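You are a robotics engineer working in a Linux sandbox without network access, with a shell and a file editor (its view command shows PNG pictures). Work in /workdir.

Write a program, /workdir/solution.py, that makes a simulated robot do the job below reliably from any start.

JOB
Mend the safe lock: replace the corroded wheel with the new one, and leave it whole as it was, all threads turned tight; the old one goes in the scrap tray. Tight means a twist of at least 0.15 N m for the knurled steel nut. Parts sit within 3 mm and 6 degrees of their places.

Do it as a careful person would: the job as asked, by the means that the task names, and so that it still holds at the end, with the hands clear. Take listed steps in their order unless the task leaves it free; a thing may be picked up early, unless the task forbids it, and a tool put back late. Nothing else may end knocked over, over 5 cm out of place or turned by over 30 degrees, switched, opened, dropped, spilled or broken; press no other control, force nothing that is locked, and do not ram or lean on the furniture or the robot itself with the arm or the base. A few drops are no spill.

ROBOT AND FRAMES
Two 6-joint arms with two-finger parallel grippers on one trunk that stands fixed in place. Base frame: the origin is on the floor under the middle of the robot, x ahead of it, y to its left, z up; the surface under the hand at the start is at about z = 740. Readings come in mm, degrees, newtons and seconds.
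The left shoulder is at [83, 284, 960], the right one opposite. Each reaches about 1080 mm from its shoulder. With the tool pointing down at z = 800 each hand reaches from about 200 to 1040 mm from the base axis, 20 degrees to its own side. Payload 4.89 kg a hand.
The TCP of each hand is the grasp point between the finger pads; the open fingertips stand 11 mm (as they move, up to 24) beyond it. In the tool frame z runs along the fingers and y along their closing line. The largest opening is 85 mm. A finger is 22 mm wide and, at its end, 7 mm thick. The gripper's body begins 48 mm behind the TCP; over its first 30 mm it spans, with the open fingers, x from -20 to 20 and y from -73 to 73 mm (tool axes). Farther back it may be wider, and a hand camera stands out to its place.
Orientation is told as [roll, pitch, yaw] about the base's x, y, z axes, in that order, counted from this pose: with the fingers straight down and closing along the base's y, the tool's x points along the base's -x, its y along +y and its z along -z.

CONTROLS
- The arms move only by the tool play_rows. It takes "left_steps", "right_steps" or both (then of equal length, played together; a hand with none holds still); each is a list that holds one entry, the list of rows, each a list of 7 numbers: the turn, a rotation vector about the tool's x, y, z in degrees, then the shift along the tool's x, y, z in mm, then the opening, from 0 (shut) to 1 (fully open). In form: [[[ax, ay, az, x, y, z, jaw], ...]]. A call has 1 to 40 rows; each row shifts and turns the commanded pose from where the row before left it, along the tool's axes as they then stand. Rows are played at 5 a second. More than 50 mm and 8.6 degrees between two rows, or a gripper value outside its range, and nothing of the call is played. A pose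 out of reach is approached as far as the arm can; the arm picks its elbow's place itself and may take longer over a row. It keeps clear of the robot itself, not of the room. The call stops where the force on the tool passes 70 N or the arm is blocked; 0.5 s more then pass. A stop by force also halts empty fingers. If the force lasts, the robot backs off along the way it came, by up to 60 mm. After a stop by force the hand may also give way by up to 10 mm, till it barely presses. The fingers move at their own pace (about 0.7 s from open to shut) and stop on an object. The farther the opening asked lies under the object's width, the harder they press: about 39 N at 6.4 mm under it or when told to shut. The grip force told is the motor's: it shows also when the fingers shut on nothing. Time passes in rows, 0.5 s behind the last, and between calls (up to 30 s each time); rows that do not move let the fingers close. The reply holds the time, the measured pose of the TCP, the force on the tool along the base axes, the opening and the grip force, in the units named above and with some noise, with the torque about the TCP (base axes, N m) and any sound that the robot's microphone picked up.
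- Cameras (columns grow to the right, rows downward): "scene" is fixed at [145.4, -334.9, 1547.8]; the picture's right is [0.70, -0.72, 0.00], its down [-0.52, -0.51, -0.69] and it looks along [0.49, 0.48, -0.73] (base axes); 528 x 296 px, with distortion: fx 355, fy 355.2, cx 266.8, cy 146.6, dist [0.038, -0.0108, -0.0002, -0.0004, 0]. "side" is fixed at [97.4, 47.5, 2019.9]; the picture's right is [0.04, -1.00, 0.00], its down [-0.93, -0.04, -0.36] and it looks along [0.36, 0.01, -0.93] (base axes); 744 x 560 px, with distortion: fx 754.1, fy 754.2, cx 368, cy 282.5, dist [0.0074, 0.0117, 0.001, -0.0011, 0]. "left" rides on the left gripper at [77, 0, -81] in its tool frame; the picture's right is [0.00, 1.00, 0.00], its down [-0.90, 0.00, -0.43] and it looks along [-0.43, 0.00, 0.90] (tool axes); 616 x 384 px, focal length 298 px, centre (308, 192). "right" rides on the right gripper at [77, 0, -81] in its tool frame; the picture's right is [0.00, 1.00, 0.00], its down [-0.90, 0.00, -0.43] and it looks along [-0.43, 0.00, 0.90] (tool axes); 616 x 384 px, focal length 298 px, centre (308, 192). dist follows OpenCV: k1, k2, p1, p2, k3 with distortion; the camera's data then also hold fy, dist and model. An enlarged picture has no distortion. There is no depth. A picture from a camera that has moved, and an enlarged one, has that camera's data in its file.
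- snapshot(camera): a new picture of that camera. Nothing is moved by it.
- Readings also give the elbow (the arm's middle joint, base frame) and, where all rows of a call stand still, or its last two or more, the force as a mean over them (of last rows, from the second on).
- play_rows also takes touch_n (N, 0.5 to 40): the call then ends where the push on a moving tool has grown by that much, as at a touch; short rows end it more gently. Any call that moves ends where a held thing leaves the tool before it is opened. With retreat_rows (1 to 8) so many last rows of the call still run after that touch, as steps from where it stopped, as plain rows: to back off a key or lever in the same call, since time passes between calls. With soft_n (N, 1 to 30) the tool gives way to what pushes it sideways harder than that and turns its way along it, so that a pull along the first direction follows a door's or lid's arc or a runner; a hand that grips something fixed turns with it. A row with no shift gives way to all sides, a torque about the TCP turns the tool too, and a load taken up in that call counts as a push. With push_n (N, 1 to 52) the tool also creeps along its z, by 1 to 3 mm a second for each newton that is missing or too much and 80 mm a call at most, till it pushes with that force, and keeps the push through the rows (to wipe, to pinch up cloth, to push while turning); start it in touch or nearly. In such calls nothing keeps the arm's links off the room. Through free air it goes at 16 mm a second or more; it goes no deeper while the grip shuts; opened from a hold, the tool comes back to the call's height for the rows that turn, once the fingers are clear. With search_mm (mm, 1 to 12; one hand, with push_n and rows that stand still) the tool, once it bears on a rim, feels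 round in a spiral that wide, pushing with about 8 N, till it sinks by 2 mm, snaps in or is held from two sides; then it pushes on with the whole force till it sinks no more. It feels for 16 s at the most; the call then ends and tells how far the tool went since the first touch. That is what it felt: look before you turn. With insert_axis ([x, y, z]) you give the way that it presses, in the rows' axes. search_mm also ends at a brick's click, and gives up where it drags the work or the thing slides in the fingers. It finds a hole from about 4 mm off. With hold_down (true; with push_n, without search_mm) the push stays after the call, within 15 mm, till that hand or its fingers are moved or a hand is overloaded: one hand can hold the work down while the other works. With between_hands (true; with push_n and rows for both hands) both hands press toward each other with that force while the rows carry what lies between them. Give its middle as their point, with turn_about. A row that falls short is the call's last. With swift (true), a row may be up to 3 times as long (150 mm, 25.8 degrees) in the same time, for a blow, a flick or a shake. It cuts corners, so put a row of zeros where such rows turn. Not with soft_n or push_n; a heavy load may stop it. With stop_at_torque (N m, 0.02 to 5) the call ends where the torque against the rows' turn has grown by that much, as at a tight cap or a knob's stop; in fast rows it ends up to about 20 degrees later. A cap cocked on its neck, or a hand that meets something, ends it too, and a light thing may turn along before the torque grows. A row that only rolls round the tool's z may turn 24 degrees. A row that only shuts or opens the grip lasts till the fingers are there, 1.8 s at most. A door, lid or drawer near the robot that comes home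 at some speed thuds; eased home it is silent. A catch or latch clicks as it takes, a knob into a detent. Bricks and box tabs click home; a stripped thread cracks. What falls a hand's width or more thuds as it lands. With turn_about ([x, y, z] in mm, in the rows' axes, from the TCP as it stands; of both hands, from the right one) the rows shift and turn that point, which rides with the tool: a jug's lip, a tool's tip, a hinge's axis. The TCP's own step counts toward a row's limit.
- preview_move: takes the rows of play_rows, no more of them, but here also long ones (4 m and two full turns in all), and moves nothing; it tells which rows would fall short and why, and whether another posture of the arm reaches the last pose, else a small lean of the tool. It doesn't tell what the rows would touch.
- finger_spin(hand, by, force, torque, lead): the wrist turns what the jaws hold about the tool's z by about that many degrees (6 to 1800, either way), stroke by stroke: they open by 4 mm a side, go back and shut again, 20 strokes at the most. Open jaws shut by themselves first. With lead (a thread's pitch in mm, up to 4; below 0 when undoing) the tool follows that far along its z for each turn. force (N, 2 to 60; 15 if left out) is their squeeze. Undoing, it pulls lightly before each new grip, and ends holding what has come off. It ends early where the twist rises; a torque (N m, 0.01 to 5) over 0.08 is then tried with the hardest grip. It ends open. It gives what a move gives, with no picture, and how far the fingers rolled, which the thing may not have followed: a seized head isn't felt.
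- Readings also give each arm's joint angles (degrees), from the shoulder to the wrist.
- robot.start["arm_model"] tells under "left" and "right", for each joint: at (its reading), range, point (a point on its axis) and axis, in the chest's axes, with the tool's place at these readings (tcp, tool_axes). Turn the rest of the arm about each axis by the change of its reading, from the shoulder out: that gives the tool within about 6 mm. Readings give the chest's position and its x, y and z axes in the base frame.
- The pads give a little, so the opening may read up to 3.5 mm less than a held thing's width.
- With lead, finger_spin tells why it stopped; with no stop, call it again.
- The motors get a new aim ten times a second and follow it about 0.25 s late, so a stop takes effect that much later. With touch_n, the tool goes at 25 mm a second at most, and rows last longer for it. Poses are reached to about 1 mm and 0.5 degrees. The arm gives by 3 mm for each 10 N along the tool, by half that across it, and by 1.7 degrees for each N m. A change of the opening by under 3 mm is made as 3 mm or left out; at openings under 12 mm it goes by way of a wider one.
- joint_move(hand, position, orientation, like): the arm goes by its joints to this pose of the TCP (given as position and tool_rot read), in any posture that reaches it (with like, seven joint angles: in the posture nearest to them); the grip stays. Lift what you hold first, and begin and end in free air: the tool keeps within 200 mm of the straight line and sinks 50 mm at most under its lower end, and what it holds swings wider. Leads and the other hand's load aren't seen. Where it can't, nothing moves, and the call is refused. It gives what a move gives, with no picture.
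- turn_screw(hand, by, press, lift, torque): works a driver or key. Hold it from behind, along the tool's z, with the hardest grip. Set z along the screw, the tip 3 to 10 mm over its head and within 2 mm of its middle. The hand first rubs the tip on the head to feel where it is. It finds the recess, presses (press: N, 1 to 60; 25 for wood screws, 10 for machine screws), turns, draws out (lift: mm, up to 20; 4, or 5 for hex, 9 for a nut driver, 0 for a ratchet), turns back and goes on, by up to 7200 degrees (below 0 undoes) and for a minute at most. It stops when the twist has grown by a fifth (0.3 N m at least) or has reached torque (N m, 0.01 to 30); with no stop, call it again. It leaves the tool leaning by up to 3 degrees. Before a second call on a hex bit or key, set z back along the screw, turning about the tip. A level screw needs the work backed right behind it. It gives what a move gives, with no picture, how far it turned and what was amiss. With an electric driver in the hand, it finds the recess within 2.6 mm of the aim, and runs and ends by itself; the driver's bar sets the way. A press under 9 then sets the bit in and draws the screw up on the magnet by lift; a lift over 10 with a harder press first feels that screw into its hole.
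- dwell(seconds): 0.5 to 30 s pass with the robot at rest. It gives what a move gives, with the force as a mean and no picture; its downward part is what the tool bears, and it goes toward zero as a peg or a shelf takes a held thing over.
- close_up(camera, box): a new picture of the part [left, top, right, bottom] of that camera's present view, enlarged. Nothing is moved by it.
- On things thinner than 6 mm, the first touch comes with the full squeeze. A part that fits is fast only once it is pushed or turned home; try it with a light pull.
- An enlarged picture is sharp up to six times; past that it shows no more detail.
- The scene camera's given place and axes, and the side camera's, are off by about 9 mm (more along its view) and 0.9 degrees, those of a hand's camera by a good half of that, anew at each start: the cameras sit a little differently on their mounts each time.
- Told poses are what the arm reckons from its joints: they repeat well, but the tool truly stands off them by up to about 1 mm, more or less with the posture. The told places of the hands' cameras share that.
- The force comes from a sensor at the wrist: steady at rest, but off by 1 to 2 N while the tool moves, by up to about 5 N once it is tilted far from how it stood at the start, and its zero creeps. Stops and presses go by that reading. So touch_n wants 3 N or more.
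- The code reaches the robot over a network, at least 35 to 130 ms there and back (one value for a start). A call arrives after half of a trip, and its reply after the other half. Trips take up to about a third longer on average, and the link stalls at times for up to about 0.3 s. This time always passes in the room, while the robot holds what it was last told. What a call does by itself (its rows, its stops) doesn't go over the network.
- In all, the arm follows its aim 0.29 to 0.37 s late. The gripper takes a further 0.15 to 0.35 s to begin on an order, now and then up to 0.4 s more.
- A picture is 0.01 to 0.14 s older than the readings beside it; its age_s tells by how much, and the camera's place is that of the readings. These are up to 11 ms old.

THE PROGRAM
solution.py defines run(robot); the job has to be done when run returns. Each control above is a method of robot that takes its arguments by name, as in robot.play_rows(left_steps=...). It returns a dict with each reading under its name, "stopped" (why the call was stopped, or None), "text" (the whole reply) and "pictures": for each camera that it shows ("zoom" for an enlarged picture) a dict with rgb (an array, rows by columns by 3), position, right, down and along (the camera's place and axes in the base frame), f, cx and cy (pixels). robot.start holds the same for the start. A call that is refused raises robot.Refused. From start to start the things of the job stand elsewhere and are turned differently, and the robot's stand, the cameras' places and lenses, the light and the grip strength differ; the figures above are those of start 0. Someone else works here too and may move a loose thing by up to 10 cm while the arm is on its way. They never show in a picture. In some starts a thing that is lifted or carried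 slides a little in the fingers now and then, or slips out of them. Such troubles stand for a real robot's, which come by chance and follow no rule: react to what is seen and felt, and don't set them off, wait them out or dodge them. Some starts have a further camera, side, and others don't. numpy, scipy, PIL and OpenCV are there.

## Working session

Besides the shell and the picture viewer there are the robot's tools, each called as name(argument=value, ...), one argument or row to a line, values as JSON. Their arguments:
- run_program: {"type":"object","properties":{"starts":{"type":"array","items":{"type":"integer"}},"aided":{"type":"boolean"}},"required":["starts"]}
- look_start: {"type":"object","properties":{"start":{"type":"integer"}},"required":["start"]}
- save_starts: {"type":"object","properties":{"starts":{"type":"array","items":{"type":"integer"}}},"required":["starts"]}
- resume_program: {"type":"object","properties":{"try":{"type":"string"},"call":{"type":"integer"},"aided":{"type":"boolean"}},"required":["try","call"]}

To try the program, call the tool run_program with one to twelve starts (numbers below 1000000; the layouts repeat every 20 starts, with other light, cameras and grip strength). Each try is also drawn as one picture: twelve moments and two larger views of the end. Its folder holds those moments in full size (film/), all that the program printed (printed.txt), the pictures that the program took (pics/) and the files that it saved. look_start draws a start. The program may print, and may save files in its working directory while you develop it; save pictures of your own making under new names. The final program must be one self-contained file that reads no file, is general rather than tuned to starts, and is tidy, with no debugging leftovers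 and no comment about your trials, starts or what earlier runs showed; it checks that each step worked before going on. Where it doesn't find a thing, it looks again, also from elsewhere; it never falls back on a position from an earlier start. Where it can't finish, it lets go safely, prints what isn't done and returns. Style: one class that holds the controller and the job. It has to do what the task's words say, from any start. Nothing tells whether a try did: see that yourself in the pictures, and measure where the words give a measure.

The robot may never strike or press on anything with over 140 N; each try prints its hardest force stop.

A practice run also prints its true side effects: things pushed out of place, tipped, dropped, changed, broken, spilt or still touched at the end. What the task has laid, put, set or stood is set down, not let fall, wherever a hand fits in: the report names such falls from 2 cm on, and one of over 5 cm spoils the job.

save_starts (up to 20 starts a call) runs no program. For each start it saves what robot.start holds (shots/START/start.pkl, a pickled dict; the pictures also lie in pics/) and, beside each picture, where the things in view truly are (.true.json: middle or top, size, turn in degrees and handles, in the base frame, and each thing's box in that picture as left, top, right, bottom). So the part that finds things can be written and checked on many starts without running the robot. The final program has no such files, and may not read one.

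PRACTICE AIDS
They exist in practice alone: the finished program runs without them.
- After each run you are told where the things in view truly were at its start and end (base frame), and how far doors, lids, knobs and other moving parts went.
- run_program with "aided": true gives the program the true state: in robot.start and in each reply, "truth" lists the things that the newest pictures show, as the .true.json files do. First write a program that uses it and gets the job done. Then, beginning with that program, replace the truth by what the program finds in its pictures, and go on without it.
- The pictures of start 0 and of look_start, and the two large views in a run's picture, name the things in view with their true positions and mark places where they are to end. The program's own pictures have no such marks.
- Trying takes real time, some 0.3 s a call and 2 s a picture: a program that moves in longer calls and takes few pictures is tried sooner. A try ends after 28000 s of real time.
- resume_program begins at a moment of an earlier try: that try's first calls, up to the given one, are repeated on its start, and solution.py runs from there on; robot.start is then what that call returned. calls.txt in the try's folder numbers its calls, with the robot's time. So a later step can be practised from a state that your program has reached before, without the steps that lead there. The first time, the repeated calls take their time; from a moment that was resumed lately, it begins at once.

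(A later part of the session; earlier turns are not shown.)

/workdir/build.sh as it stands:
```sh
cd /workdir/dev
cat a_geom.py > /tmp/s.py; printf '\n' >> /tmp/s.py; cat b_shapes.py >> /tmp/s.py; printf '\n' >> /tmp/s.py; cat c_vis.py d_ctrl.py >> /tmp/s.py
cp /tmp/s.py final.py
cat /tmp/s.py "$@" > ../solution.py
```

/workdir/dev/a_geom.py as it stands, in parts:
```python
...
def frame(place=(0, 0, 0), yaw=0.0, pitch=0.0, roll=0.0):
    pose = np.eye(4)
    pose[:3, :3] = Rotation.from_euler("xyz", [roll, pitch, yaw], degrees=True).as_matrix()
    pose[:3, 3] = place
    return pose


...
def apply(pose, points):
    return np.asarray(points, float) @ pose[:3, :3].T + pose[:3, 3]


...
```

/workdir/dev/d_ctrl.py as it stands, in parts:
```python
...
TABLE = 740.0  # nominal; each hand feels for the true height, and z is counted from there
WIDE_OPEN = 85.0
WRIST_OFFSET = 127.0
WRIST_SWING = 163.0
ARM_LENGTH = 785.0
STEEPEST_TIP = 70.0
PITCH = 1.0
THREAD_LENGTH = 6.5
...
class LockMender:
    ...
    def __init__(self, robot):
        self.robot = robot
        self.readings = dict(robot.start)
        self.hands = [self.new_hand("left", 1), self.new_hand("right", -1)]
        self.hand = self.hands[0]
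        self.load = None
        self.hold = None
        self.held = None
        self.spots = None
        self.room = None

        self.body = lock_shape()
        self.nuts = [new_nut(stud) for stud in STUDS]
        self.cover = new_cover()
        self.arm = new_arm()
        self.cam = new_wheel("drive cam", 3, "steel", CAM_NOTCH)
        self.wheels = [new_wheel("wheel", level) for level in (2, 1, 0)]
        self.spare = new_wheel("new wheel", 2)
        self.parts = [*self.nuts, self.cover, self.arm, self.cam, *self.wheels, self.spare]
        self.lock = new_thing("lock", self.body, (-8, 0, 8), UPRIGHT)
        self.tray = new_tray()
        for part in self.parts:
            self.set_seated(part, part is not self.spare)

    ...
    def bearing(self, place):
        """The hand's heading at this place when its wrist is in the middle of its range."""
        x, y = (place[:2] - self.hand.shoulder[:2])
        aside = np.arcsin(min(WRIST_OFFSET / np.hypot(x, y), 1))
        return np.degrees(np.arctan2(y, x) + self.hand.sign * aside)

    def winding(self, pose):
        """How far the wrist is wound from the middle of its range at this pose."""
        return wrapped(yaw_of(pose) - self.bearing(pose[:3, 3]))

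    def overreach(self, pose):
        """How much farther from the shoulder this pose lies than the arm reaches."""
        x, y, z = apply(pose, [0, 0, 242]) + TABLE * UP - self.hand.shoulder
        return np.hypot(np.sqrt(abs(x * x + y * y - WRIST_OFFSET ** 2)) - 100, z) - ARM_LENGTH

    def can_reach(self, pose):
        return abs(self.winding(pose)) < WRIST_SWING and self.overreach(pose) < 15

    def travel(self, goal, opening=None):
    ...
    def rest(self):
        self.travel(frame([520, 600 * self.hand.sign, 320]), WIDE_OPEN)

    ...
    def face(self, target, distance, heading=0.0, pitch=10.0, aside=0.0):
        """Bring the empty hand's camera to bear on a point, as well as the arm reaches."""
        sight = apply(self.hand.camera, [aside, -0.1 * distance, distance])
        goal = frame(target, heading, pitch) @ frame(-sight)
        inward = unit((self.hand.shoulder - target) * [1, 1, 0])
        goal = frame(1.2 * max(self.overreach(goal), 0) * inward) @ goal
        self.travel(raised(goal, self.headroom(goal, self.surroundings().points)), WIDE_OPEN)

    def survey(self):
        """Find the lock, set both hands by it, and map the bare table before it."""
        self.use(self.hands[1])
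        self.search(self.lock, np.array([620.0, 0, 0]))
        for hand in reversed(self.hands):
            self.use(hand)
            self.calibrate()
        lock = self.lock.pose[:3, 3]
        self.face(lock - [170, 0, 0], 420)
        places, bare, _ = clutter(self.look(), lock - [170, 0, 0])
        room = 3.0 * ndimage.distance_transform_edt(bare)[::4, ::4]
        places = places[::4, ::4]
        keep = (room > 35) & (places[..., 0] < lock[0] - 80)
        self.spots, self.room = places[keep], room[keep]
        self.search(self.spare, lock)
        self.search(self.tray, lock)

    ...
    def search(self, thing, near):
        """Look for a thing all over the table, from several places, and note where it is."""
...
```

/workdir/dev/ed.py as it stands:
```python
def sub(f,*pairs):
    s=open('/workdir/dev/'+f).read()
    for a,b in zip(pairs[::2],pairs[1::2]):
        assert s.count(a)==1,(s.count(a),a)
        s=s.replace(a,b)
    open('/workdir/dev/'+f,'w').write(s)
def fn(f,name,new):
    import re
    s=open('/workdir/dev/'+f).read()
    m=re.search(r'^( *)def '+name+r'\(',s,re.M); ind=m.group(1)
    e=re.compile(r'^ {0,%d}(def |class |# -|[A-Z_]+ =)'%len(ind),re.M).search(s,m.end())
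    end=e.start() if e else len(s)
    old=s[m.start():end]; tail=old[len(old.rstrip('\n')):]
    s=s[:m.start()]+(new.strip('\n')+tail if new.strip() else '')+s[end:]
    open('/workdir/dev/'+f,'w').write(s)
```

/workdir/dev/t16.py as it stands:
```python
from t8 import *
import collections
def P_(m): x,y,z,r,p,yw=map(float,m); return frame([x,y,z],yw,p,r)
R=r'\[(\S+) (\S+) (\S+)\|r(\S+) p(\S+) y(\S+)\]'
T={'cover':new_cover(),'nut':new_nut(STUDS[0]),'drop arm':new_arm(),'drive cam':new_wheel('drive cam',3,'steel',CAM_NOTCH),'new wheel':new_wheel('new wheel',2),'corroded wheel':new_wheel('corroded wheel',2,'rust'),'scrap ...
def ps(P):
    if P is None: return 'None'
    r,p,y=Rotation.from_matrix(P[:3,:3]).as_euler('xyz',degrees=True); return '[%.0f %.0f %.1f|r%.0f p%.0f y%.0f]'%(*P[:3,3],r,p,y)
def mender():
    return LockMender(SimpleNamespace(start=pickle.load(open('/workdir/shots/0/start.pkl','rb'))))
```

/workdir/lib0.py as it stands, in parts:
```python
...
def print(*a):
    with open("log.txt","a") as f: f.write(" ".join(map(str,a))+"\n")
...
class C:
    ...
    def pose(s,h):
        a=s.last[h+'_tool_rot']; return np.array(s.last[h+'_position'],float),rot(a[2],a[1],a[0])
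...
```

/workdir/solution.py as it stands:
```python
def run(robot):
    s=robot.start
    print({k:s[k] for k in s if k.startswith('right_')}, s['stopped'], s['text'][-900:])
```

```bash
cd /workdir/dev && python - <<'E'
from ed import *
sub('d_ctrl.py',
'''WRIST_OFFSET = 127.0
''','''WRIST = (0, 0, 242)
WRIST_OFFSET = 127.0
''',
'''STEEPEST_TIP = 70.0
''','''FREE_ASIDE = 470.0  # the wrist keeps so near to the lock, since walls may border the table
FREE_BEHIND = 190.0
STEEPEST_TIP = 70.0
''',
'''        self.hand = self.hands[0]
        self.load = None
''','''        self.hand = self.hands[0]
        self.site = np.array([620, np.mean([hand.aim[1, 3] for hand in self.hands]), 0])
        self.load = None
''',
'apply(pose, [0, 0, 242]) + TABLE','apply(pose, WRIST) + TABLE',
'''    def can_reach(self, pose):
        return abs(self.winding(pose)) < WRIST_SWING and self.overreach(pose) < 15
''','''    def trespass(self, pose):
        """The shift by which the wrist is outside the free space around the site of the work."""
        x, y, _ = apply(pose, WRIST) - self.site
        return np.array([max(x - FREE_BEHIND, 0), y - np.clip(y, -FREE_ASIDE, FREE_ASIDE), 0])

    def can_reach(self, pose):
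        return (abs(self.winding(pose)) < WRIST_SWING and self.overreach(pose) < 15
                and np.abs(self.trespass(pose)).max() < 60)
''',
'frame([520, 600 * self.hand.sign, 320])','frame([560, self.site[1] + FREE_ASIDE * self.hand.sign, 320])',
'''        goal = frame(1.2 * max(self.overreach(goal), 0) * inward) @ goal
''','''        goal = frame(1.2 * max(self.overreach(goal), 0) * inward) @ goal
        goal = frame(-self.trespass(goal)) @ goal
''',
'''        self.search(self.lock, np.array([620.0, 0, 0]))
''','''        self.search(self.lock, self.site)
        self.site = self.lock.pose[:3, 3] * [1, 1, 0]
''')
s=open('a_geom.py').read().rstrip('\n')+'\n\n'; open('a_geom.py','w').write(s)
s=open('b_shapes.py').read().lstrip('\n'); open('b_shapes.py','w').write(s)
E
cd .. && sh build.sh && cat > chk.py <<'E'
import ast,re,collections
s=open('solution.py').read()
print('lines',s.count('\n'),'long',[i+1 for i,l in enumerate(s.split('\n')) if len(l)>100],'trail',[i+1 for i,l in enumerate(s.split('\n')) if l!=l.rstrip()])
t=ast.parse(s); words=collections.Counter(re.findall(r'\w+',s))
for n in ast.walk(t):
    if isinstance(n,ast.FunctionDef):
        if words[n.name]<2 and n.name!='__init__': print('unused def',n.name)
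        st={x.id for x in ast.walk(n) if isinstance(x,ast.Name) and isinstance(x.ctx,ast.Store)}|{a.arg for a in n.args.args}
        ld={x.id for x in ast.walk(n) if isinstance(x,ast.Name) and isinstance(x.ctx,ast.Load)}
        if st-ld-{'_','self'}: print('unused in',n.name,st-ld-{'_','self'})
for n in t.body:
    if isinstance(n,ast.Assign) and words[n.targets[0].id]<2: print('unused const',n.targets[0].id)
print('blank' ,[s[:m.start()].count('\n') for m in re.finditer(r'\n\n\n\n|\n\n\n    |[^\n]\n\n# ---',s)], 'open(' in s)
E
python chk.py; cd dev; cat > t22.py <<'E'
from t16 import *
# least gap between the right forearm's end (axis) and the wall over all allowed wrist places, per stand
for ly in (-80,-30,20,70,120):
    m=mender(); m.hand=m.hands[1]; r=[]
    for lim in (470,530):
        g=[]
        for x in range(300,900,20):
            w=np.array([x,ly-lim,0.]); f=apply(frame(w,m.bearing(w)),[-100,-127,0]); g.append(f[1]-(ly-700))
        r.append(round(min(g)))
    old=[round(apply(frame(w,m.bearing(w)),[-100,-127,0])[1]-(ly-700)) for w in (np.array([560,-420,0.]),np.array([520,-600,0.]))]
    print('lock y',ly,'gap: look/park, grip',r,' earlier park (never touched), wide park',old)
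E
python t22.py; cd ..; rm -rf runs/02[2-8]_*/pics runs/031_*/pics; du -sh runs
```

```text
lines 1543 long [] trail []
blank [] False
lock y -80 gap: look/park, grip [140, 89]  earlier park (never touched), wide park [263, 137]
lock y -30 gap: look/park, grip [132, 81]  earlier park (never touched), wide park [213, 87]
lock y 20 gap: look/park, grip [124, 73]  earlier park (never touched), wide park [163, 37]
lock y 70 gap: look/park, grip [117, 66]  earlier park (never touched), wide park [113, -13]
lock y 120 gap: look/park, grip [110, 59]  earlier park (never touched), wide park [63, -63]
513M	runs
```

```bash
cd /workdir/dev && python -c "
from ed import *
sub('d_ctrl.py','np.abs(self.trespass(pose)).max() < 60','np.abs(self.trespass(pose)).max() < 45')" && cd .. && sh build.sh && cp solution.py dev/cand_032.py && python chk.py && python -c "import solution"
```

```text
lines 1543 long [] trail []
blank [] False
```

run_program(
  starts=[53,54,55,57,58,60,61,42,43,44],
)

```text
start 53: the program ran to its end; ended at 985 s after 494 calls; force stops 0; side effects: none; picture: runs/032_start53/film.png
truly, at the start (base frame, mm): wheel middle [566.0, 210.0, 761.0], turned -74.0 degrees; safe lock cover middle [685.0, 70.0, 784.0], turned -90.0 degrees; knurled steel nut middle [712.0, 112.0, 809.0], turned -90.0 degrees; knurled steel nut middle [658.0, 28.0, 809.0], turned -90.0 degrees; scrap top [708.0, -164.0, 744.0], turned -76.0 degrees; safe lock parts board middle [609.0, 300.0, 748.0], turned -74.0 degrees; scrap tray middle [708.0, -164.0, 752.0], turned -76.0 degrees; safe lock plate middle [685.0, 70.0, 775.0], turned -90.0 degrees; safe lock leaflet middle [918.0, 76.0, 873.0], turned -91.0 degrees
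truly, at the end (base frame, mm): wheel middle [685.0, 84.0, 777.0], turned -91.0 degrees; safe lock cover middle [686.0, 70.0, 784.0], turned -90.0 degrees; knurled steel nut middle [712.0, 112.0, 809.0], turned -48.0 degrees; knurled steel nut middle [658.0, 28.0, 809.0], turned 8.0 degrees; corroded wheel middle [708.0, -164.0, 748.0], turned -90.0 degrees; scrap top [708.0, -164.0, 744.0], turned -76.0 degrees; safe lock parts board middle [609.0, 300.0, 748.0], turned -74.0 degrees; scrap tray middle [708.0, -164.0, 752.0], turned -76.0 degrees
The lock is mended and shut, and the corroded wheel lies in the scrap tray.

start 54: the program ran to its end; ended at 1024 s after 519 calls; force stops 0; side effects: none; picture: runs/032_start54/film.png
truly, at the start (base frame, mm): wheel middle [600.0, 194.0, 761.0], turned -95.0 degrees; safe lock cover middle [735.0, 20.0, 784.0], turned -90.0 degrees; knurled steel nut middle [762.0, 62.0, 809.0], turned -90.0 degrees; knurled steel nut middle [708.0, -22.0, 809.0], turned -90.0 degrees; scrap top [702.0, -207.0, 744.0], turned -120.0 degrees; scrap tray middle [702.0, -207.0, 752.0], turned -120.0 degrees; safe lock parts board middle [671.0, 264.0, 748.0], turned -95.0 degrees; safe lock plate middle [735.0, 20.0, 775.0], turned -90.0 degrees
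truly, at the end (base frame, mm): wheel middle [734.0, 34.0, 777.0], turned -90.0 degrees; safe lock cover middle [733.0, 20.0, 784.0], turned -90.0 degrees; knurled steel nut middle [760.0, 62.0, 809.0], turned 10.0 degrees; knurled steel nut middle [706.0, -22.0, 809.0], turned 6.0 degrees; corroded wheel middle [703.0, -208.0, 748.0], turned -90.0 degrees; scrap top [702.0, -207.0, 744.0], turned -120.0 degrees; safe lock parts board middle [671.0, 264.0, 748.0], turned -95.0 degrees; scrap tray middle [702.0, -207.0, 752.0], turned -120.0 degrees
The lock is mended and shut, and the corroded wheel lies in the scrap tray.

start 55: the program ran to its end; ended at 969 s after 488 calls; force stops 0; side effects: none; picture: runs/032_start55/film.png
truly, at the start (base frame, mm): wheel middle [591.0, 202.0, 761.0], turned -91.0 degrees; safe lock cover middle [685.0, 70.0, 784.0], turned -90.0 degrees; knurled steel nut middle [712.0, 112.0, 809.0], turned -90.0 degrees; knurled steel nut middle [658.0, 28.0, 809.0], turned -90.0 degrees; scrap top [678.0, -152.0, 744.0], turned -97.0 degrees; safe lock parts board middle [657.0, 277.0, 748.0], turned -91.0 degrees; scrap tray middle [678.0, -152.0, 752.0], turned -97.0 degrees; safe lock plate middle [685.0, 70.0, 775.0], turned -90.0 degrees; safe lock leaflet middle [908.0, 108.0, 873.0], turned -92.0 degrees
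truly, at the end (base frame, mm): wheel middle [684.0, 84.0, 777.0], turned -90.0 degrees; safe lock cover middle [685.0, 71.0, 784.0], turned -90.0 degrees; knurled steel nut middle [711.0, 112.0, 809.0], turned 16.0 degrees; knurled steel nut middle [658.0, 28.0, 809.0], turned 12.0 degrees; corroded wheel middle [677.0, -152.0, 748.0], turned -90.0 degrees; scrap top [679.0, -152.0, 744.0], turned -97.0 degrees; scrap tray middle [679.0, -152.0, 752.0], turned -97.0 degrees; safe lock parts board middle [657.0, 277.0, 748.0], turned -91.0 degrees
The lock is mended and shut, and the corroded wheel lies in the scrap tray.

start 57: the program ran to its end; ended at 1063 s after 530 calls; force stops 0; side effects: none; picture: runs/032_start57/film.png
truly, at the start (base frame, mm): wheel middle [512.0, 362.0, 761.0], turned -122.0 degrees; safe lock cover middle [685.0, 120.0, 784.0], turned -90.0 degrees; knurled steel nut middle [712.0, 162.0, 809.0], turned -90.0 degrees; knurled steel nut middle [658.0, 78.0, 809.0], turned -90.0 degrees; scrap top [707.0, -86.0, 744.0], turned -81.0 degrees; scrap tray middle [707.0, -86.0, 752.0], turned -81.0 degrees; safe lock parts board middle [607.0, 392.0, 748.0], turned -122.0 degrees; safe lock plate middle [685.0, 120.0, 775.0], turned -90.0 degrees; safe lock leaflet middle [902.0, 86.0, 873.0], turned -94.0 degrees
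truly, at the end (base frame, mm): wheel middle [685.0, 135.0, 759.0], turned -90.0 degrees; wheel middle [685.0, 135.0, 768.0], turned -90.0 degrees; wheel middle [685.0, 135.0, 777.0], turned -90.0 degrees; drive cam middle [685.0, 135.0, 786.0], turned -90.0 degrees; blue drop arm middle [701.0, 103.0, 790.0], turned -90.0 degrees; safe lock cover middle [686.0, 122.0, 784.0], turned -90.0 degrees; knurled steel nut middle [713.0, 163.0, 809.0], turned -9.0 degrees; knurled steel nut middle [658.0, 80.0, 809.0], turned 17.0 degrees; corroded wheel middle [706.0, -85.0, 748.0], turned -90.0 degrees; scrap top [707.0, -86.0, 744.0], turned -81.0 degrees; safe lock parts board middle [607.0, 392.0, 748.0], turned -122.0 degrees; scrap tray middle [707.0, -86.0, 752.0], turned -81.0 degrees
Starting the step anew: the new wheel slipped out of the fingers.
The lock is mended and shut, and the corroded wheel lies in the scrap tray.

start 58: the program ran to its end; ended at 1078 s after 522 calls; force stops 0; side effects: none; picture: runs/032_start58/film.png
truly, at the start (base frame, mm): wheel middle [541.0, 83.0, 761.0], turned -74.0 degrees; safe lock cover middle [635.0, -80.0, 784.0], turned -90.0 degrees; knurled steel nut middle [662.0, -38.0, 809.0], turned -90.0 degrees; knurled steel nut middle [608.0, -122.0, 809.0], turned -90.0 degrees; scrap top [550.0, -303.0, 744.0], turned -109.0 degrees; safe lock parts board middle [583.0, 173.0, 748.0], turned -74.0 degrees; scrap tray middle [550.0, -303.0, 752.0], turned -109.0 degrees; safe lock plate middle [635.0, -80.0, 775.0], turned -90.0 degrees; safe lock leaflet middle [857.0, -86.0, 873.0], turned -85.0 degrees
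truly, at the end (base frame, mm): wheel middle [634.0, -67.0, 777.0], turned -91.0 degrees; safe lock cover middle [635.0, -81.0, 784.0], turned -90.0 degrees; knurled steel nut middle [662.0, -39.0, 809.0], turned -89.0 degrees; knurled steel nut middle [607.0, -122.0, 809.0], turned -135.0 degrees; corroded wheel middle [550.0, -303.0, 748.0], turned -90.0 degrees; scrap top [550.0, -303.0, 744.0], turned -109.0 degrees; safe lock parts board middle [583.0, 173.0, 748.0], turned -74.0 degrees; scrap tray middle [550.0, -303.0, 752.0], turned -109.0 degrees
Starting the step anew: the drive cam slipped out of the fingers.
The lock is mended and shut, and the corroded wheel lies in the scrap tray.

start 60: the program ran to its end; ended at 970 s after 492 calls; force stops 0; side effects: none; picture: runs/032_start60/film.png
truly, at the start (base frame, mm): wheel middle [512.0, 248.0, 761.0], turned -107.0 degrees; safe lock cover middle [635.0, 20.0, 784.0], turned -90.0 degrees; knurled steel nut middle [662.0, 62.0, 809.0], turned -90.0 degrees; knurled steel nut middle [608.0, -22.0, 809.0], turned -90.0 degrees; scrap top [546.0, -200.0, 744.0], turned -65.0 degrees; scrap tray middle [546.0, -200.0, 752.0], turned -65.0 degrees; safe lock parts board middle [596.0, 301.0, 748.0], turned -107.0 degrees; safe lock plate middle [635.0, 20.0, 775.0], turned -90.0 degrees; safe lock leaflet middle [865.0, 20.0, 873.0], turned -90.0 degrees
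truly, at the end (base frame, mm): wheel middle [635.0, 33.0, 777.0], turned -91.0 degrees; safe lock cover middle [636.0, 19.0, 784.0], turned -91.0 degrees; knurled steel nut middle [663.0, 61.0, 809.0], turned 5.0 degrees; knurled steel nut middle [608.0, -23.0, 809.0], turned -122.0 degrees; corroded wheel middle [545.0, -200.0, 748.0], turned -90.0 degrees; scrap top [546.0, -200.0, 744.0], turned -65.0 degrees; safe lock parts board middle [596.0, 301.0, 748.0], turned -107.0 degrees; scrap tray middle [546.0, -200.0, 752.0], turned -65.0 degrees
The lock is mended and shut, and the corroded wheel lies in the scrap tray.

start 61: the program ran to its end; ended at 988 s after 489 calls; force stops 0; side effects: none; picture: runs/032_start61/film.png
truly, at the start (base frame, mm): wheel middle [573.0, 139.0, 761.0], turned -102.0 degrees; safe lock cover middle [735.0, -80.0, 784.0], turned -90.0 degrees; knurled steel nut middle [762.0, -38.0, 809.0], turned -90.0 degrees; knurled steel nut middle [708.0, -122.0, 809.0], turned -90.0 degrees; scrap top [734.0, -285.0, 744.0], turned -58.0 degrees; safe lock parts board middle [652.0, 199.0, 748.0], turned -102.0 degrees; scrap tray middle [734.0, -285.0, 752.0], turned -58.0 degrees; safe lock plate middle [735.0, -80.0, 775.0], turned -90.0 degrees
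truly, at the end (base frame, mm): wheel middle [734.0, -66.0, 777.0], turned -90.0 degrees; safe lock cover middle [735.0, -81.0, 784.0], turned -90.0 degrees; knurled steel nut middle [761.0, -39.0, 809.0], turned 0.0 degrees; knurled steel nut middle [707.0, -122.0, 809.0], turned 12.0 degrees; corroded wheel middle [734.0, -284.0, 748.0], turned -90.0 degrees; scrap top [734.0, -285.0, 744.0], turned -58.0 degrees; safe lock parts board middle [652.0, 199.0, 748.0], turned -102.0 degrees; scrap tray middle [734.0, -285.0, 752.0], turned -58.0 degrees
The lock is mended and shut, and the corroded wheel lies in the scrap tray.

start 42: the program ran to its end; ended at 975 s after 499 calls; force stops 0; side effects: none; picture: runs/032_start42/film.png
truly, at the start (base frame, mm): wheel middle [541.0, 236.0, 761.0], turned -89.0 degrees; safe lock cover middle [685.0, 70.0, 784.0], turned -90.0 degrees; knurled steel nut middle [712.0, 112.0, 809.0], turned -90.0 degrees; knurled steel nut middle [658.0, 28.0, 809.0], turned -90.0 degrees; scrap top [675.0, -123.0, 744.0], turned -127.0 degrees; safe lock parts board middle [605.0, 313.0, 748.0], turned -89.0 degrees; scrap tray middle [675.0, -123.0, 752.0], turned -127.0 degrees; safe lock leaflet middle [897.0, 112.0, 873.0], turned -86.0 degrees; safe lock plate middle [685.0, 70.0, 775.0], turned -90.0 degrees
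truly, at the end (base frame, mm): wheel middle [684.0, 84.0, 777.0], turned -90.0 degrees; safe lock cover middle [685.0, 69.0, 784.0], turned -90.0 degrees; knurled steel nut middle [711.0, 111.0, 809.0], turned -52.0 degrees; knurled steel nut middle [658.0, 27.0, 809.0], turned 6.0 degrees; corroded wheel middle [676.0, -124.0, 748.0], turned -91.0 degrees; scrap top [675.0, -123.0, 744.0], turned -127.0 degrees; safe lock parts board middle [605.0, 313.0, 748.0], turned -89.0 degrees; scrap tray middle [675.0, -123.0, 752.0], turned -127.0 degrees
The lock is mended and shut, and the corroded wheel lies in the scrap tray.

start 43: the program ran to its end; ended at 990 s after 504 calls; force stops 0; side effects: none; picture: runs/032_start43/film.png
truly, at the start (base frame, mm): wheel middle [587.0, 176.0, 761.0], turned -92.0 degrees; safe lock cover middle [735.0, -30.0, 784.0], turned -90.0 degrees; knurled steel nut middle [762.0, 12.0, 809.0], turned -90.0 degrees; knurled steel nut middle [708.0, -72.0, 809.0], turned -90.0 degrees; scrap top [722.0, -190.0, 744.0], turned -110.0 degrees; safe lock parts board middle [655.0, 248.0, 748.0], turned -92.0 degrees; scrap tray middle [722.0, -190.0, 752.0], turned -110.0 degrees; safe lock plate middle [735.0, -30.0, 775.0], turned -90.0 degrees
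truly, at the end (base frame, mm): wheel middle [736.0, -16.0, 777.0], turned -90.0 degrees; safe lock cover middle [736.0, -30.0, 784.0], turned -90.0 degrees; knurled steel nut middle [763.0, 12.0, 809.0], turned 55.0 degrees; knurled steel nut middle [708.0, -71.0, 809.0], turned 54.0 degrees; corroded wheel middle [722.0, -190.0, 748.0], turned -90.0 degrees; scrap top [722.0, -190.0, 744.0], turned -110.0 degrees; safe lock parts board middle [655.0, 248.0, 748.0], turned -92.0 degrees
The lock is mended and shut, and the corroded wheel lies in the scrap tray.

start 44: the program ran to its end; ended at 986 s after 491 calls; force stops 0; side effects: none; picture: runs/032_start44/film.png
truly, at the start (base frame, mm): wheel middle [493.0, 208.0, 761.0], turned -82.0 degrees; safe lock cover middle [635.0, 20.0, 784.0], turned -90.0 degrees; knurled steel nut middle [662.0, 62.0, 809.0], turned -90.0 degrees; knurled steel nut middle [608.0, -22.0, 809.0], turned -90.0 degrees; scrap top [638.0, -196.0, 744.0], turned -123.0 degrees; safe lock parts board middle [547.0, 291.0, 748.0], turned -82.0 degrees; scrap tray middle [638.0, -196.0, 752.0], turned -123.0 degrees; safe lock plate middle [635.0, 20.0, 775.0], turned -90.0 degrees; safe lock leaflet middle [867.0, 37.0, 873.0], turned -86.0 degrees
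truly, at the end (base frame, mm): wheel middle [635.0, 35.0, 777.0], turned -90.0 degrees; safe lock cover middle [636.0, 21.0, 784.0], turned -90.0 degrees; knurled steel nut middle [662.0, 63.0, 809.0], turned 10.0 degrees; knurled steel nut middle [608.0, -21.0, 809.0], turned 10.0 degrees; corroded wheel middle [638.0, -196.0, 748.0], turned -90.0 degrees; scrap top [638.0, -196.0, 744.0], turned -123.0 degrees; safe lock parts board middle [547.0, 291.0, 748.0], turned -82.0 degrees; scrap tray middle [638.0, -196.0, 752.0], turned -123.0 degrees
The lock is mended and shut, and the corroded wheel lies in the scrap tray.
```

View /workdir/runs/032_start57/film.png

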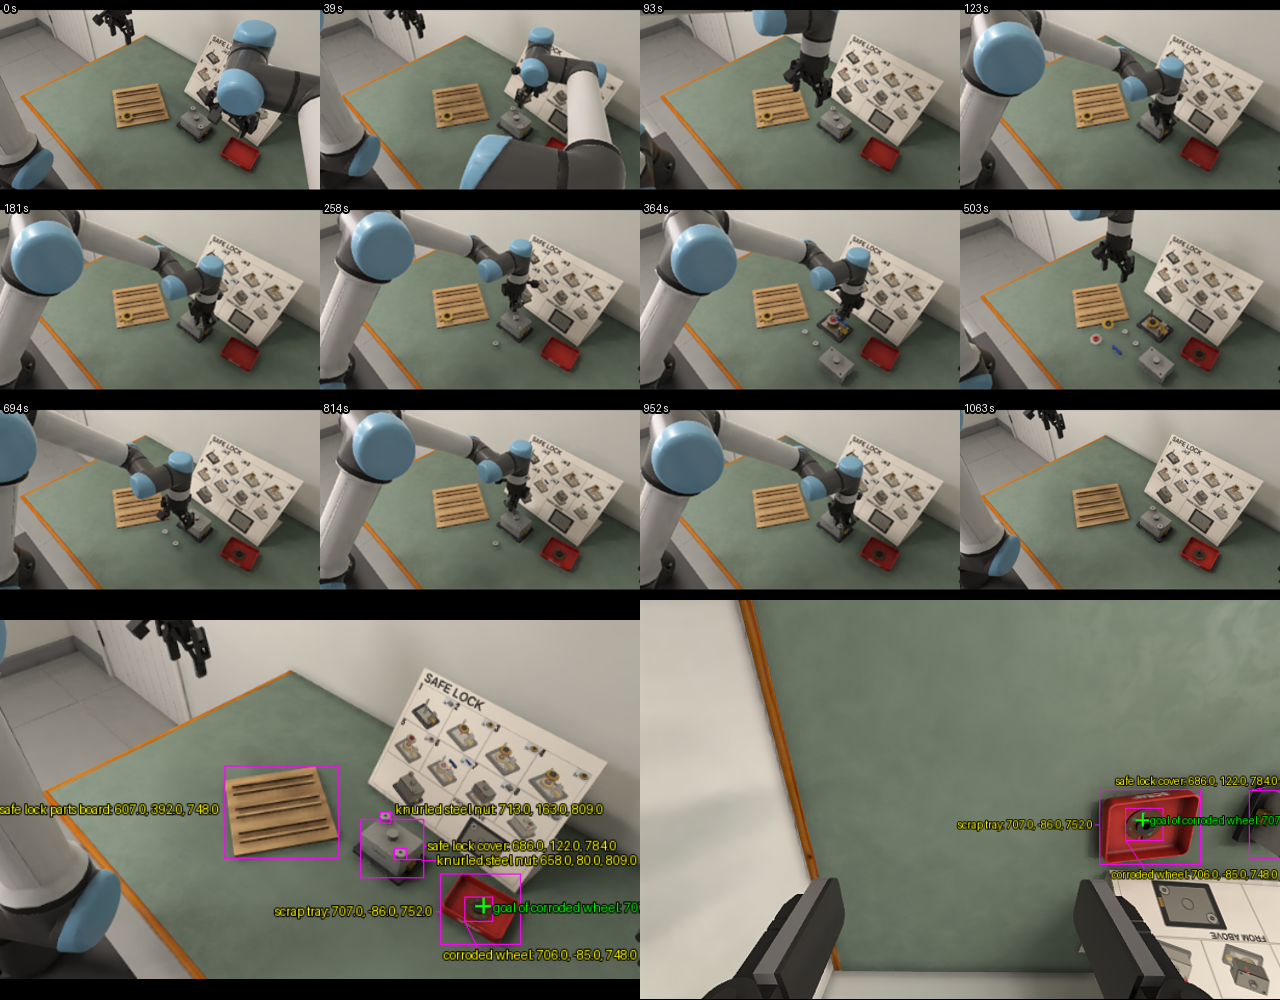

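run_program(
  starts=[45,46,47,48,49,50,51,52,56,59],
)

```text
start 45: the program ran to its end; ended at 1059 s after 505 calls; force stops 0; side effects: none; picture: runs/033_start45/film.png
truly, at the start (base frame, mm): wheel middle [521.0, 237.0, 761.0], turned -101.0 degrees; safe lock cover middle [635.0, 70.0, 784.0], turned -90.0 degrees; knurled steel nut middle [662.0, 112.0, 809.0], turned -90.0 degrees; knurled steel nut middle [608.0, 28.0, 809.0], turned -90.0 degrees; scrap top [548.0, -137.0, 744.0], turned -102.0 degrees; safe lock parts board middle [599.0, 298.0, 748.0], turned -101.0 degrees; scrap tray middle [548.0, -137.0, 752.0], turned -102.0 degrees; safe lock plate middle [635.0, 70.0, 775.0], turned -90.0 degrees; safe lock leaflet middle [861.0, 70.0, 873.0], turned -92.0 degrees
truly, at the end (base frame, mm): wheel middle [635.0, 85.0, 777.0], turned -91.0 degrees; safe lock cover middle [635.0, 71.0, 784.0], turned -90.0 degrees; knurled steel nut middle [662.0, 113.0, 809.0], turned 10.0 degrees; knurled steel nut middle [608.0, 29.0, 809.0], turned 16.0 degrees; corroded wheel middle [548.0, -137.0, 748.0], turned -90.0 degrees; scrap top [548.0, -137.0, 744.0], turned -102.0 degrees; safe lock parts board middle [599.0, 298.0, 748.0], turned -101.0 degrees; scrap tray middle [548.0, -137.0, 752.0], turned -102.0 degrees
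The lock is mended and shut, and the corroded wheel lies in the scrap tray.

start 46: the program ran to its end; ended at 996 s after 504 calls; force stops 0; side effects: none; picture: runs/033_start46/film.png
truly, at the start (base frame, mm): wheel middle [593.0, 223.0, 761.0], turned -90.0 degrees; safe lock cover middle [735.0, 20.0, 784.0], turned -90.0 degrees; knurled steel nut middle [762.0, 62.0, 809.0], turned -90.0 degrees; knurled steel nut middle [708.0, -22.0, 809.0], turned -90.0 degrees; scrap top [705.0, -237.0, 744.0], turned -121.0 degrees; safe lock parts board middle [658.0, 298.0, 748.0], turned -90.0 degrees; scrap tray middle [705.0, -237.0, 752.0], turned -121.0 degrees; safe lock plate middle [735.0, 20.0, 775.0], turned -90.0 degrees
truly, at the end (base frame, mm): wheel middle [735.0, 35.0, 777.0], turned -90.0 degrees; safe lock cover middle [735.0, 21.0, 784.0], turned -90.0 degrees; knurled steel nut middle [762.0, 63.0, 809.0], turned 21.0 degrees; knurled steel nut middle [708.0, -21.0, 809.0], turned 16.0 degrees; corroded wheel middle [705.0, -238.0, 748.0], turned -89.0 degrees; scrap top [705.0, -237.0, 744.0], turned -121.0 degrees; safe lock parts board middle [658.0, 298.0, 748.0], turned -90.0 degrees; scrap tray middle [705.0, -237.0, 752.0], turned -121.0 degrees
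The lock is mended and shut, and the corroded wheel lies in the scrap tray.

start 47: the program ran to its end; ended at 980 s after 490 calls; force stops 0; side effects: none; picture: runs/033_start47/film.png
truly, at the start (base frame, mm): wheel middle [563.0, 204.0, 761.0], turned -88.0 degrees; safe lock cover middle [635.0, 70.0, 784.0], turned -90.0 degrees; knurled steel nut middle [662.0, 112.0, 809.0], turned -90.0 degrees; knurled steel nut middle [608.0, 28.0, 809.0], turned -90.0 degrees; scrap top [592.0, -122.0, 744.0], turned -53.0 degrees; scrap tray middle [592.0, -122.0, 752.0], turned -53.0 degrees; safe lock parts board middle [625.0, 281.0, 748.0], turned -88.0 degrees; safe lock plate middle [635.0, 70.0, 775.0], turned -90.0 degrees
truly, at the end (base frame, mm): wheel middle [634.0, 85.0, 777.0], turned -91.0 degrees; safe lock cover middle [635.0, 71.0, 784.0], turned -90.0 degrees; knurled steel nut middle [662.0, 112.0, 809.0], turned 5.0 degrees; knurled steel nut middle [607.0, 29.0, 809.0], turned 15.0 degrees; corroded wheel middle [592.0, -122.0, 748.0], turned -90.0 degrees; scrap top [592.0, -122.0, 744.0], turned -53.0 degrees; safe lock parts board middle [625.0, 281.0, 748.0], turned -88.0 degrees; scrap tray middle [592.0, -122.0, 752.0], turned -53.0 degrees
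The lock is mended and shut, and the corroded wheel lies in the scrap tray.

start 48: the program ran to its end; ended at 988 s after 502 calls; force stops 0; side effects: none; picture: runs/033_start48/film.png
truly, at the start (base frame, mm): wheel middle [592.0, 167.0, 761.0], turned -91.0 degrees; safe lock cover middle [735.0, -30.0, 784.0], turned -90.0 degrees; knurled steel nut middle [762.0, 12.0, 809.0], turned -90.0 degrees; knurled steel nut middle [708.0, -72.0, 809.0], turned -90.0 degrees; scrap top [673.0, -242.0, 744.0], turned -123.0 degrees; safe lock parts board middle [659.0, 240.0, 748.0], turned -91.0 degrees; scrap tray middle [673.0, -242.0, 752.0], turned -123.0 degrees; safe lock plate middle [735.0, -30.0, 775.0], turned -90.0 degrees
truly, at the end (base frame, mm): wheel middle [734.0, -17.0, 777.0], turned -90.0 degrees; safe lock cover middle [734.0, -32.0, 784.0], turned -90.0 degrees; knurled steel nut middle [760.0, 10.0, 809.0], turned -62.0 degrees; knurled steel nut middle [707.0, -74.0, 809.0], turned 51.0 degrees; corroded wheel middle [673.0, -242.0, 748.0], turned -90.0 degrees; scrap top [673.0, -242.0, 744.0], turned -123.0 degrees; safe lock parts board middle [659.0, 241.0, 748.0], turned -91.0 degrees; scrap tray middle [673.0, -242.0, 752.0], turned -123.0 degrees
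The lock is mended and shut, and the corroded wheel lies in the scrap tray.

start 49: the program ran to its end; ended at 964 s after 487 calls; force stops 0; side effects: none; picture: runs/033_start49/film.png
truly, at the start (base frame, mm): wheel middle [562.0, 145.0, 761.0], turned -93.0 degrees; safe lock cover middle [685.0, -30.0, 784.0], turned -90.0 degrees; knurled steel nut middle [712.0, 12.0, 809.0], turned -90.0 degrees; knurled steel nut middle [658.0, -72.0, 809.0], turned -90.0 degrees; scrap top [665.0, -206.0, 744.0], turned -123.0 degrees; safe lock parts board middle [631.0, 217.0, 748.0], turned -93.0 degrees; scrap tray middle [665.0, -206.0, 752.0], turned -123.0 degrees; safe lock plate middle [685.0, -30.0, 775.0], turned -90.0 degrees
truly, at the end (base frame, mm): wheel middle [685.0, -15.0, 777.0], turned -90.0 degrees; safe lock cover middle [686.0, -29.0, 784.0], turned -90.0 degrees; knurled steel nut middle [712.0, 13.0, 809.0], turned 45.0 degrees; knurled steel nut middle [658.0, -71.0, 809.0], turned 60.0 degrees; corroded wheel middle [665.0, -206.0, 748.0], turned -90.0 degrees; scrap top [665.0, -206.0, 744.0], turned -123.0 degrees; safe lock parts board middle [631.0, 217.0, 748.0], turned -93.0 degrees; scrap tray middle [665.0, -206.0, 752.0], turned -123.0 degrees
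The lock is mended and shut, and the corroded wheel lies in the scrap tray.

start 50: the program ran to its end; ended at 1007 s after 499 calls; force stops 0; side effects: none; picture: runs/033_start50/film.png
truly, at the start (base frame, mm): wheel middle [523.0, 194.0, 761.0], turned -62.0 degrees; safe lock cover middle [635.0, 20.0, 784.0], turned -90.0 degrees; knurled steel nut middle [662.0, 62.0, 809.0], turned -90.0 degrees; knurled steel nut middle [608.0, -22.0, 809.0], turned -90.0 degrees; scrap top [645.0, -223.0, 744.0], turned -103.0 degrees; safe lock parts board middle [546.0, 291.0, 748.0], turned -62.0 degrees; scrap tray middle [645.0, -223.0, 752.0], turned -103.0 degrees; safe lock plate middle [635.0, 20.0, 775.0], turned -90.0 degrees; safe lock leaflet middle [872.0, 14.0, 873.0], turned -91.0 degrees
truly, at the end (base frame, mm): wheel middle [633.0, 34.0, 777.0], turned -92.0 degrees; safe lock cover middle [633.0, 21.0, 784.0], turned -90.0 degrees; knurled steel nut middle [660.0, 63.0, 809.0], turned 12.0 degrees; knurled steel nut middle [606.0, -21.0, 809.0], turned 11.0 degrees; corroded wheel middle [644.0, -222.0, 748.0], turned -89.0 degrees; scrap top [645.0, -223.0, 744.0], turned -103.0 degrees; safe lock parts board middle [546.0, 291.0, 748.0], turned -62.0 degrees; scrap tray middle [645.0, -223.0, 752.0], turned -103.0 degrees
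The lock is mended and shut, and the corroded wheel lies in the scrap tray.

start 51: the program ran to its end; ended at 1183 s after 580 calls; force stops 0; side effects: none; picture: runs/033_start51/film.png
truly, at the start (base frame, mm): wheel middle [589.0, 250.0, 761.0], turned -77.0 degrees; safe lock cover middle [685.0, 70.0, 784.0], turned -90.0 degrees; knurled steel nut middle [712.0, 112.0, 809.0], turned -90.0 degrees; knurled steel nut middle [658.0, 28.0, 809.0], turned -90.0 degrees; scrap top [711.0, -159.0, 744.0], turned -104.0 degrees; safe lock parts board middle [636.0, 338.0, 748.0], turned -77.0 degrees; scrap tray middle [711.0, -159.0, 752.0], turned -104.0 degrees; safe lock plate middle [685.0, 70.0, 775.0], turned -90.0 degrees; safe lock leaflet middle [902.0, 62.0, 873.0], turned -91.0 degrees
truly, at the end (base frame, mm): wheel middle [685.0, 84.0, 759.0], turned -90.0 degrees; wheel middle [685.0, 84.0, 768.0], turned -90.0 degrees; wheel middle [684.0, 85.0, 777.0], turned -91.0 degrees; drive cam middle [684.0, 85.0, 786.0], turned -90.0 degrees; blue drop arm middle [700.0, 52.0, 790.0], turned -90.0 degrees; safe lock cover middle [684.0, 71.0, 784.0], turned -90.0 degrees; knurled steel nut middle [712.0, 112.0, 809.0], turned 59.0 degrees; knurled steel nut middle [657.0, 29.0, 809.0], turned 15.0 degrees; corroded wheel middle [711.0, -159.0, 748.0], turned -89.0 degrees; scrap top [711.0, -159.0, 744.0], turned -104.0 degrees; safe lock parts board middle [636.0, 338.0, 748.0], turned -77.0 degrees; scrap tray middle [711.0, -159.0, 752.0], turned -104.0 degrees
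Starting the step anew: the nut slipped out of the fingers.
Starting the step anew: the drop arm slipped out of the fingers.
The lock is mended and shut, and the corroded wheel lies in the scrap tray.

start 52: the program ran to its end; ended at 1107 s after 545 calls; force stops 0; side effects: none; picture: runs/033_start52/film.png
truly, at the start (base frame, mm): wheel middle [480.0, 174.0, 761.0], turned -97.0 degrees; safe lock cover middle [635.0, -30.0, 784.0], turned -90.0 degrees; knurled steel nut middle [662.0, 12.0, 809.0], turned -90.0 degrees; knurled steel nut middle [608.0, -72.0, 809.0], turned -90.0 degrees; scrap top [549.0, -215.0, 744.0], turned -63.0 degrees; safe lock parts board middle [554.0, 241.0, 748.0], turned -97.0 degrees; scrap tray middle [549.0, -215.0, 752.0], turned -63.0 degrees; safe lock plate middle [635.0, -30.0, 775.0], turned -90.0 degrees
truly, at the end (base frame, mm): wheel middle [634.0, -16.0, 759.0], turned -90.0 degrees; wheel middle [634.0, -16.0, 768.0], turned -90.0 degrees; wheel middle [634.0, -16.0, 777.0], turned -90.0 degrees; drive cam middle [634.0, -16.0, 786.0], turned -89.0 degrees; blue drop arm middle [650.0, -48.0, 790.0], turned -90.0 degrees; safe lock cover middle [635.0, -30.0, 784.0], turned -90.0 degrees; knurled steel nut middle [661.0, 12.0, 809.0], turned 0.0 degrees; knurled steel nut middle [607.0, -72.0, 809.0], turned 53.0 degrees; corroded wheel middle [549.0, -214.0, 748.0], turned -90.0 degrees; scrap top [549.0, -215.0, 744.0], turned -63.0 degrees; safe lock parts board middle [554.0, 241.0, 748.0], turned -97.0 degrees; scrap tray middle [549.0, -215.0, 752.0], turned -63.0 degrees
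Starting the step anew: the nut slipped out of the fingers.
Starting the step anew: the new wheel slipped out of the fingers.
The lock is mended and shut, and the corroded wheel lies in the scrap tray.

start 56: the program ran to its end; ended at 1036 s after 518 calls; force stops 0; side effects: none; picture: runs/033_start56/film.png
truly, at the start (base frame, mm): wheel middle [523.0, 173.0, 761.0], turned -85.0 degrees; safe lock cover middle [635.0, -30.0, 784.0], turned -90.0 degrees; knurled steel nut middle [662.0, 12.0, 809.0], turned -90.0 degrees; knurled steel nut middle [608.0, -72.0, 809.0], turned -90.0 degrees; scrap top [665.0, -286.0, 744.0], turned -118.0 degrees; safe lock parts board middle [582.0, 253.0, 748.0], turned -85.0 degrees; scrap tray middle [665.0, -286.0, 752.0], turned -118.0 degrees; safe lock plate middle [635.0, -30.0, 775.0], turned -90.0 degrees; safe lock leaflet middle [858.0, -23.0, 873.0], turned -88.0 degrees
truly, at the end (base frame, mm): wheel middle [635.0, -17.0, 777.0], turned -90.0 degrees; safe lock cover middle [636.0, -31.0, 784.0], turned -90.0 degrees; knurled steel nut middle [662.0, 11.0, 809.0], turned -120.0 degrees; knurled steel nut middle [608.0, -73.0, 809.0], turned -13.0 degrees; corroded wheel middle [664.0, -286.0, 748.0], turned -90.0 degrees; scrap top [665.0, -286.0, 744.0], turned -118.0 degrees; safe lock parts board middle [582.0, 253.0, 748.0], turned -85.0 degrees; scrap tray middle [665.0, -286.0, 752.0], turned -118.0 degrees
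Starting the step anew: the cover slipped out of the fingers.
The lock is mended and shut, and the corroded wheel lies in the scrap tray.

start 59: the program ran to its end; ended at 1085 s after 546 calls; force stops 0; side effects: none; picture: runs/033_start59/film.png
truly, at the start (base frame, mm): wheel middle [583.0, 131.0, 761.0], turned -66.0 degrees; safe lock cover middle [685.0, -30.0, 784.0], turned -90.0 degrees; knurled steel nut middle [712.0, 12.0, 809.0], turned -90.0 degrees; knurled steel nut middle [658.0, -72.0, 809.0], turned -90.0 degrees; scrap top [616.0, -252.0, 744.0], turned -98.0 degrees; safe lock parts board middle [613.0, 226.0, 748.0], turned -66.0 degrees; scrap tray middle [616.0, -252.0, 752.0], turned -98.0 degrees; safe lock plate middle [685.0, -30.0, 775.0], turned -90.0 degrees; safe lock leaflet middle [906.0, -31.0, 873.0], turned -95.0 degrees
truly, at the end (base frame, mm): wheel middle [685.0, -16.0, 777.0], turned -90.0 degrees; safe lock cover middle [686.0, -30.0, 784.0], turned -90.0 degrees; knurled steel nut middle [713.0, 12.0, 809.0], turned 45.0 degrees; knurled steel nut middle [659.0, -72.0, 809.0], turned 47.0 degrees; corroded wheel middle [615.0, -252.0, 748.0], turned -90.0 degrees; scrap top [616.0, -252.0, 744.0], turned -98.0 degrees; safe lock parts board middle [613.0, 226.0, 748.0], turned -66.0 degrees; scrap tray middle [616.0, -252.0, 752.0], turned -98.0 degrees
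Starting the step anew: the drive cam slipped out of the fingers.
The lock is mended and shut, and the corroded wheel lies in the scrap tray.
```

```bash
cd /workdir && md5sum solution.py dev/cand_032.py runs/032_start53/solution.py runs/033_start59/solution.py && python chk.py && python -c "import solution" && grep -c "^class " solution.py && grep -l "is mended" runs/03[23]_*/printed.txt | wc -l && grep -c "slipped" runs/03[23]_*/printed.txt | grep -v ":0"; grep -h "anew" runs/03[23]_*/printed.txt | sort | uniq -c
```

```text
cec7665a9fa07231f41adfdeec5e3056  solution.py
cec7665a9fa07231f41adfdeec5e3056  dev/cand_032.py
cec7665a9fa07231f41adfdeec5e3056  runs/032_start53/solution.py
cec7665a9fa07231f41adfdeec5e3056  runs/033_start59/solution.py
lines 1543 long [] trail []
blank [] False
2
20
runs/032_start57/printed.txt:1
runs/032_start58/printed.txt:1
runs/033_start51/printed.txt:2
runs/033_start52/printed.txt:2
runs/033_start56/printed.txt:1
runs/033_start59/printed.txt:1
      1 Starting the step anew: the cover slipped out of the fingers.
      2 Starting the step anew: the drive cam slipped out of the fingers.
      1 Starting the step anew: the drop arm slipped out of the fingers.
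      2 Starting the step anew: the new wheel slipped out of the fingers.
      2 Starting the step anew: the nut slipped out of the fingers.
```

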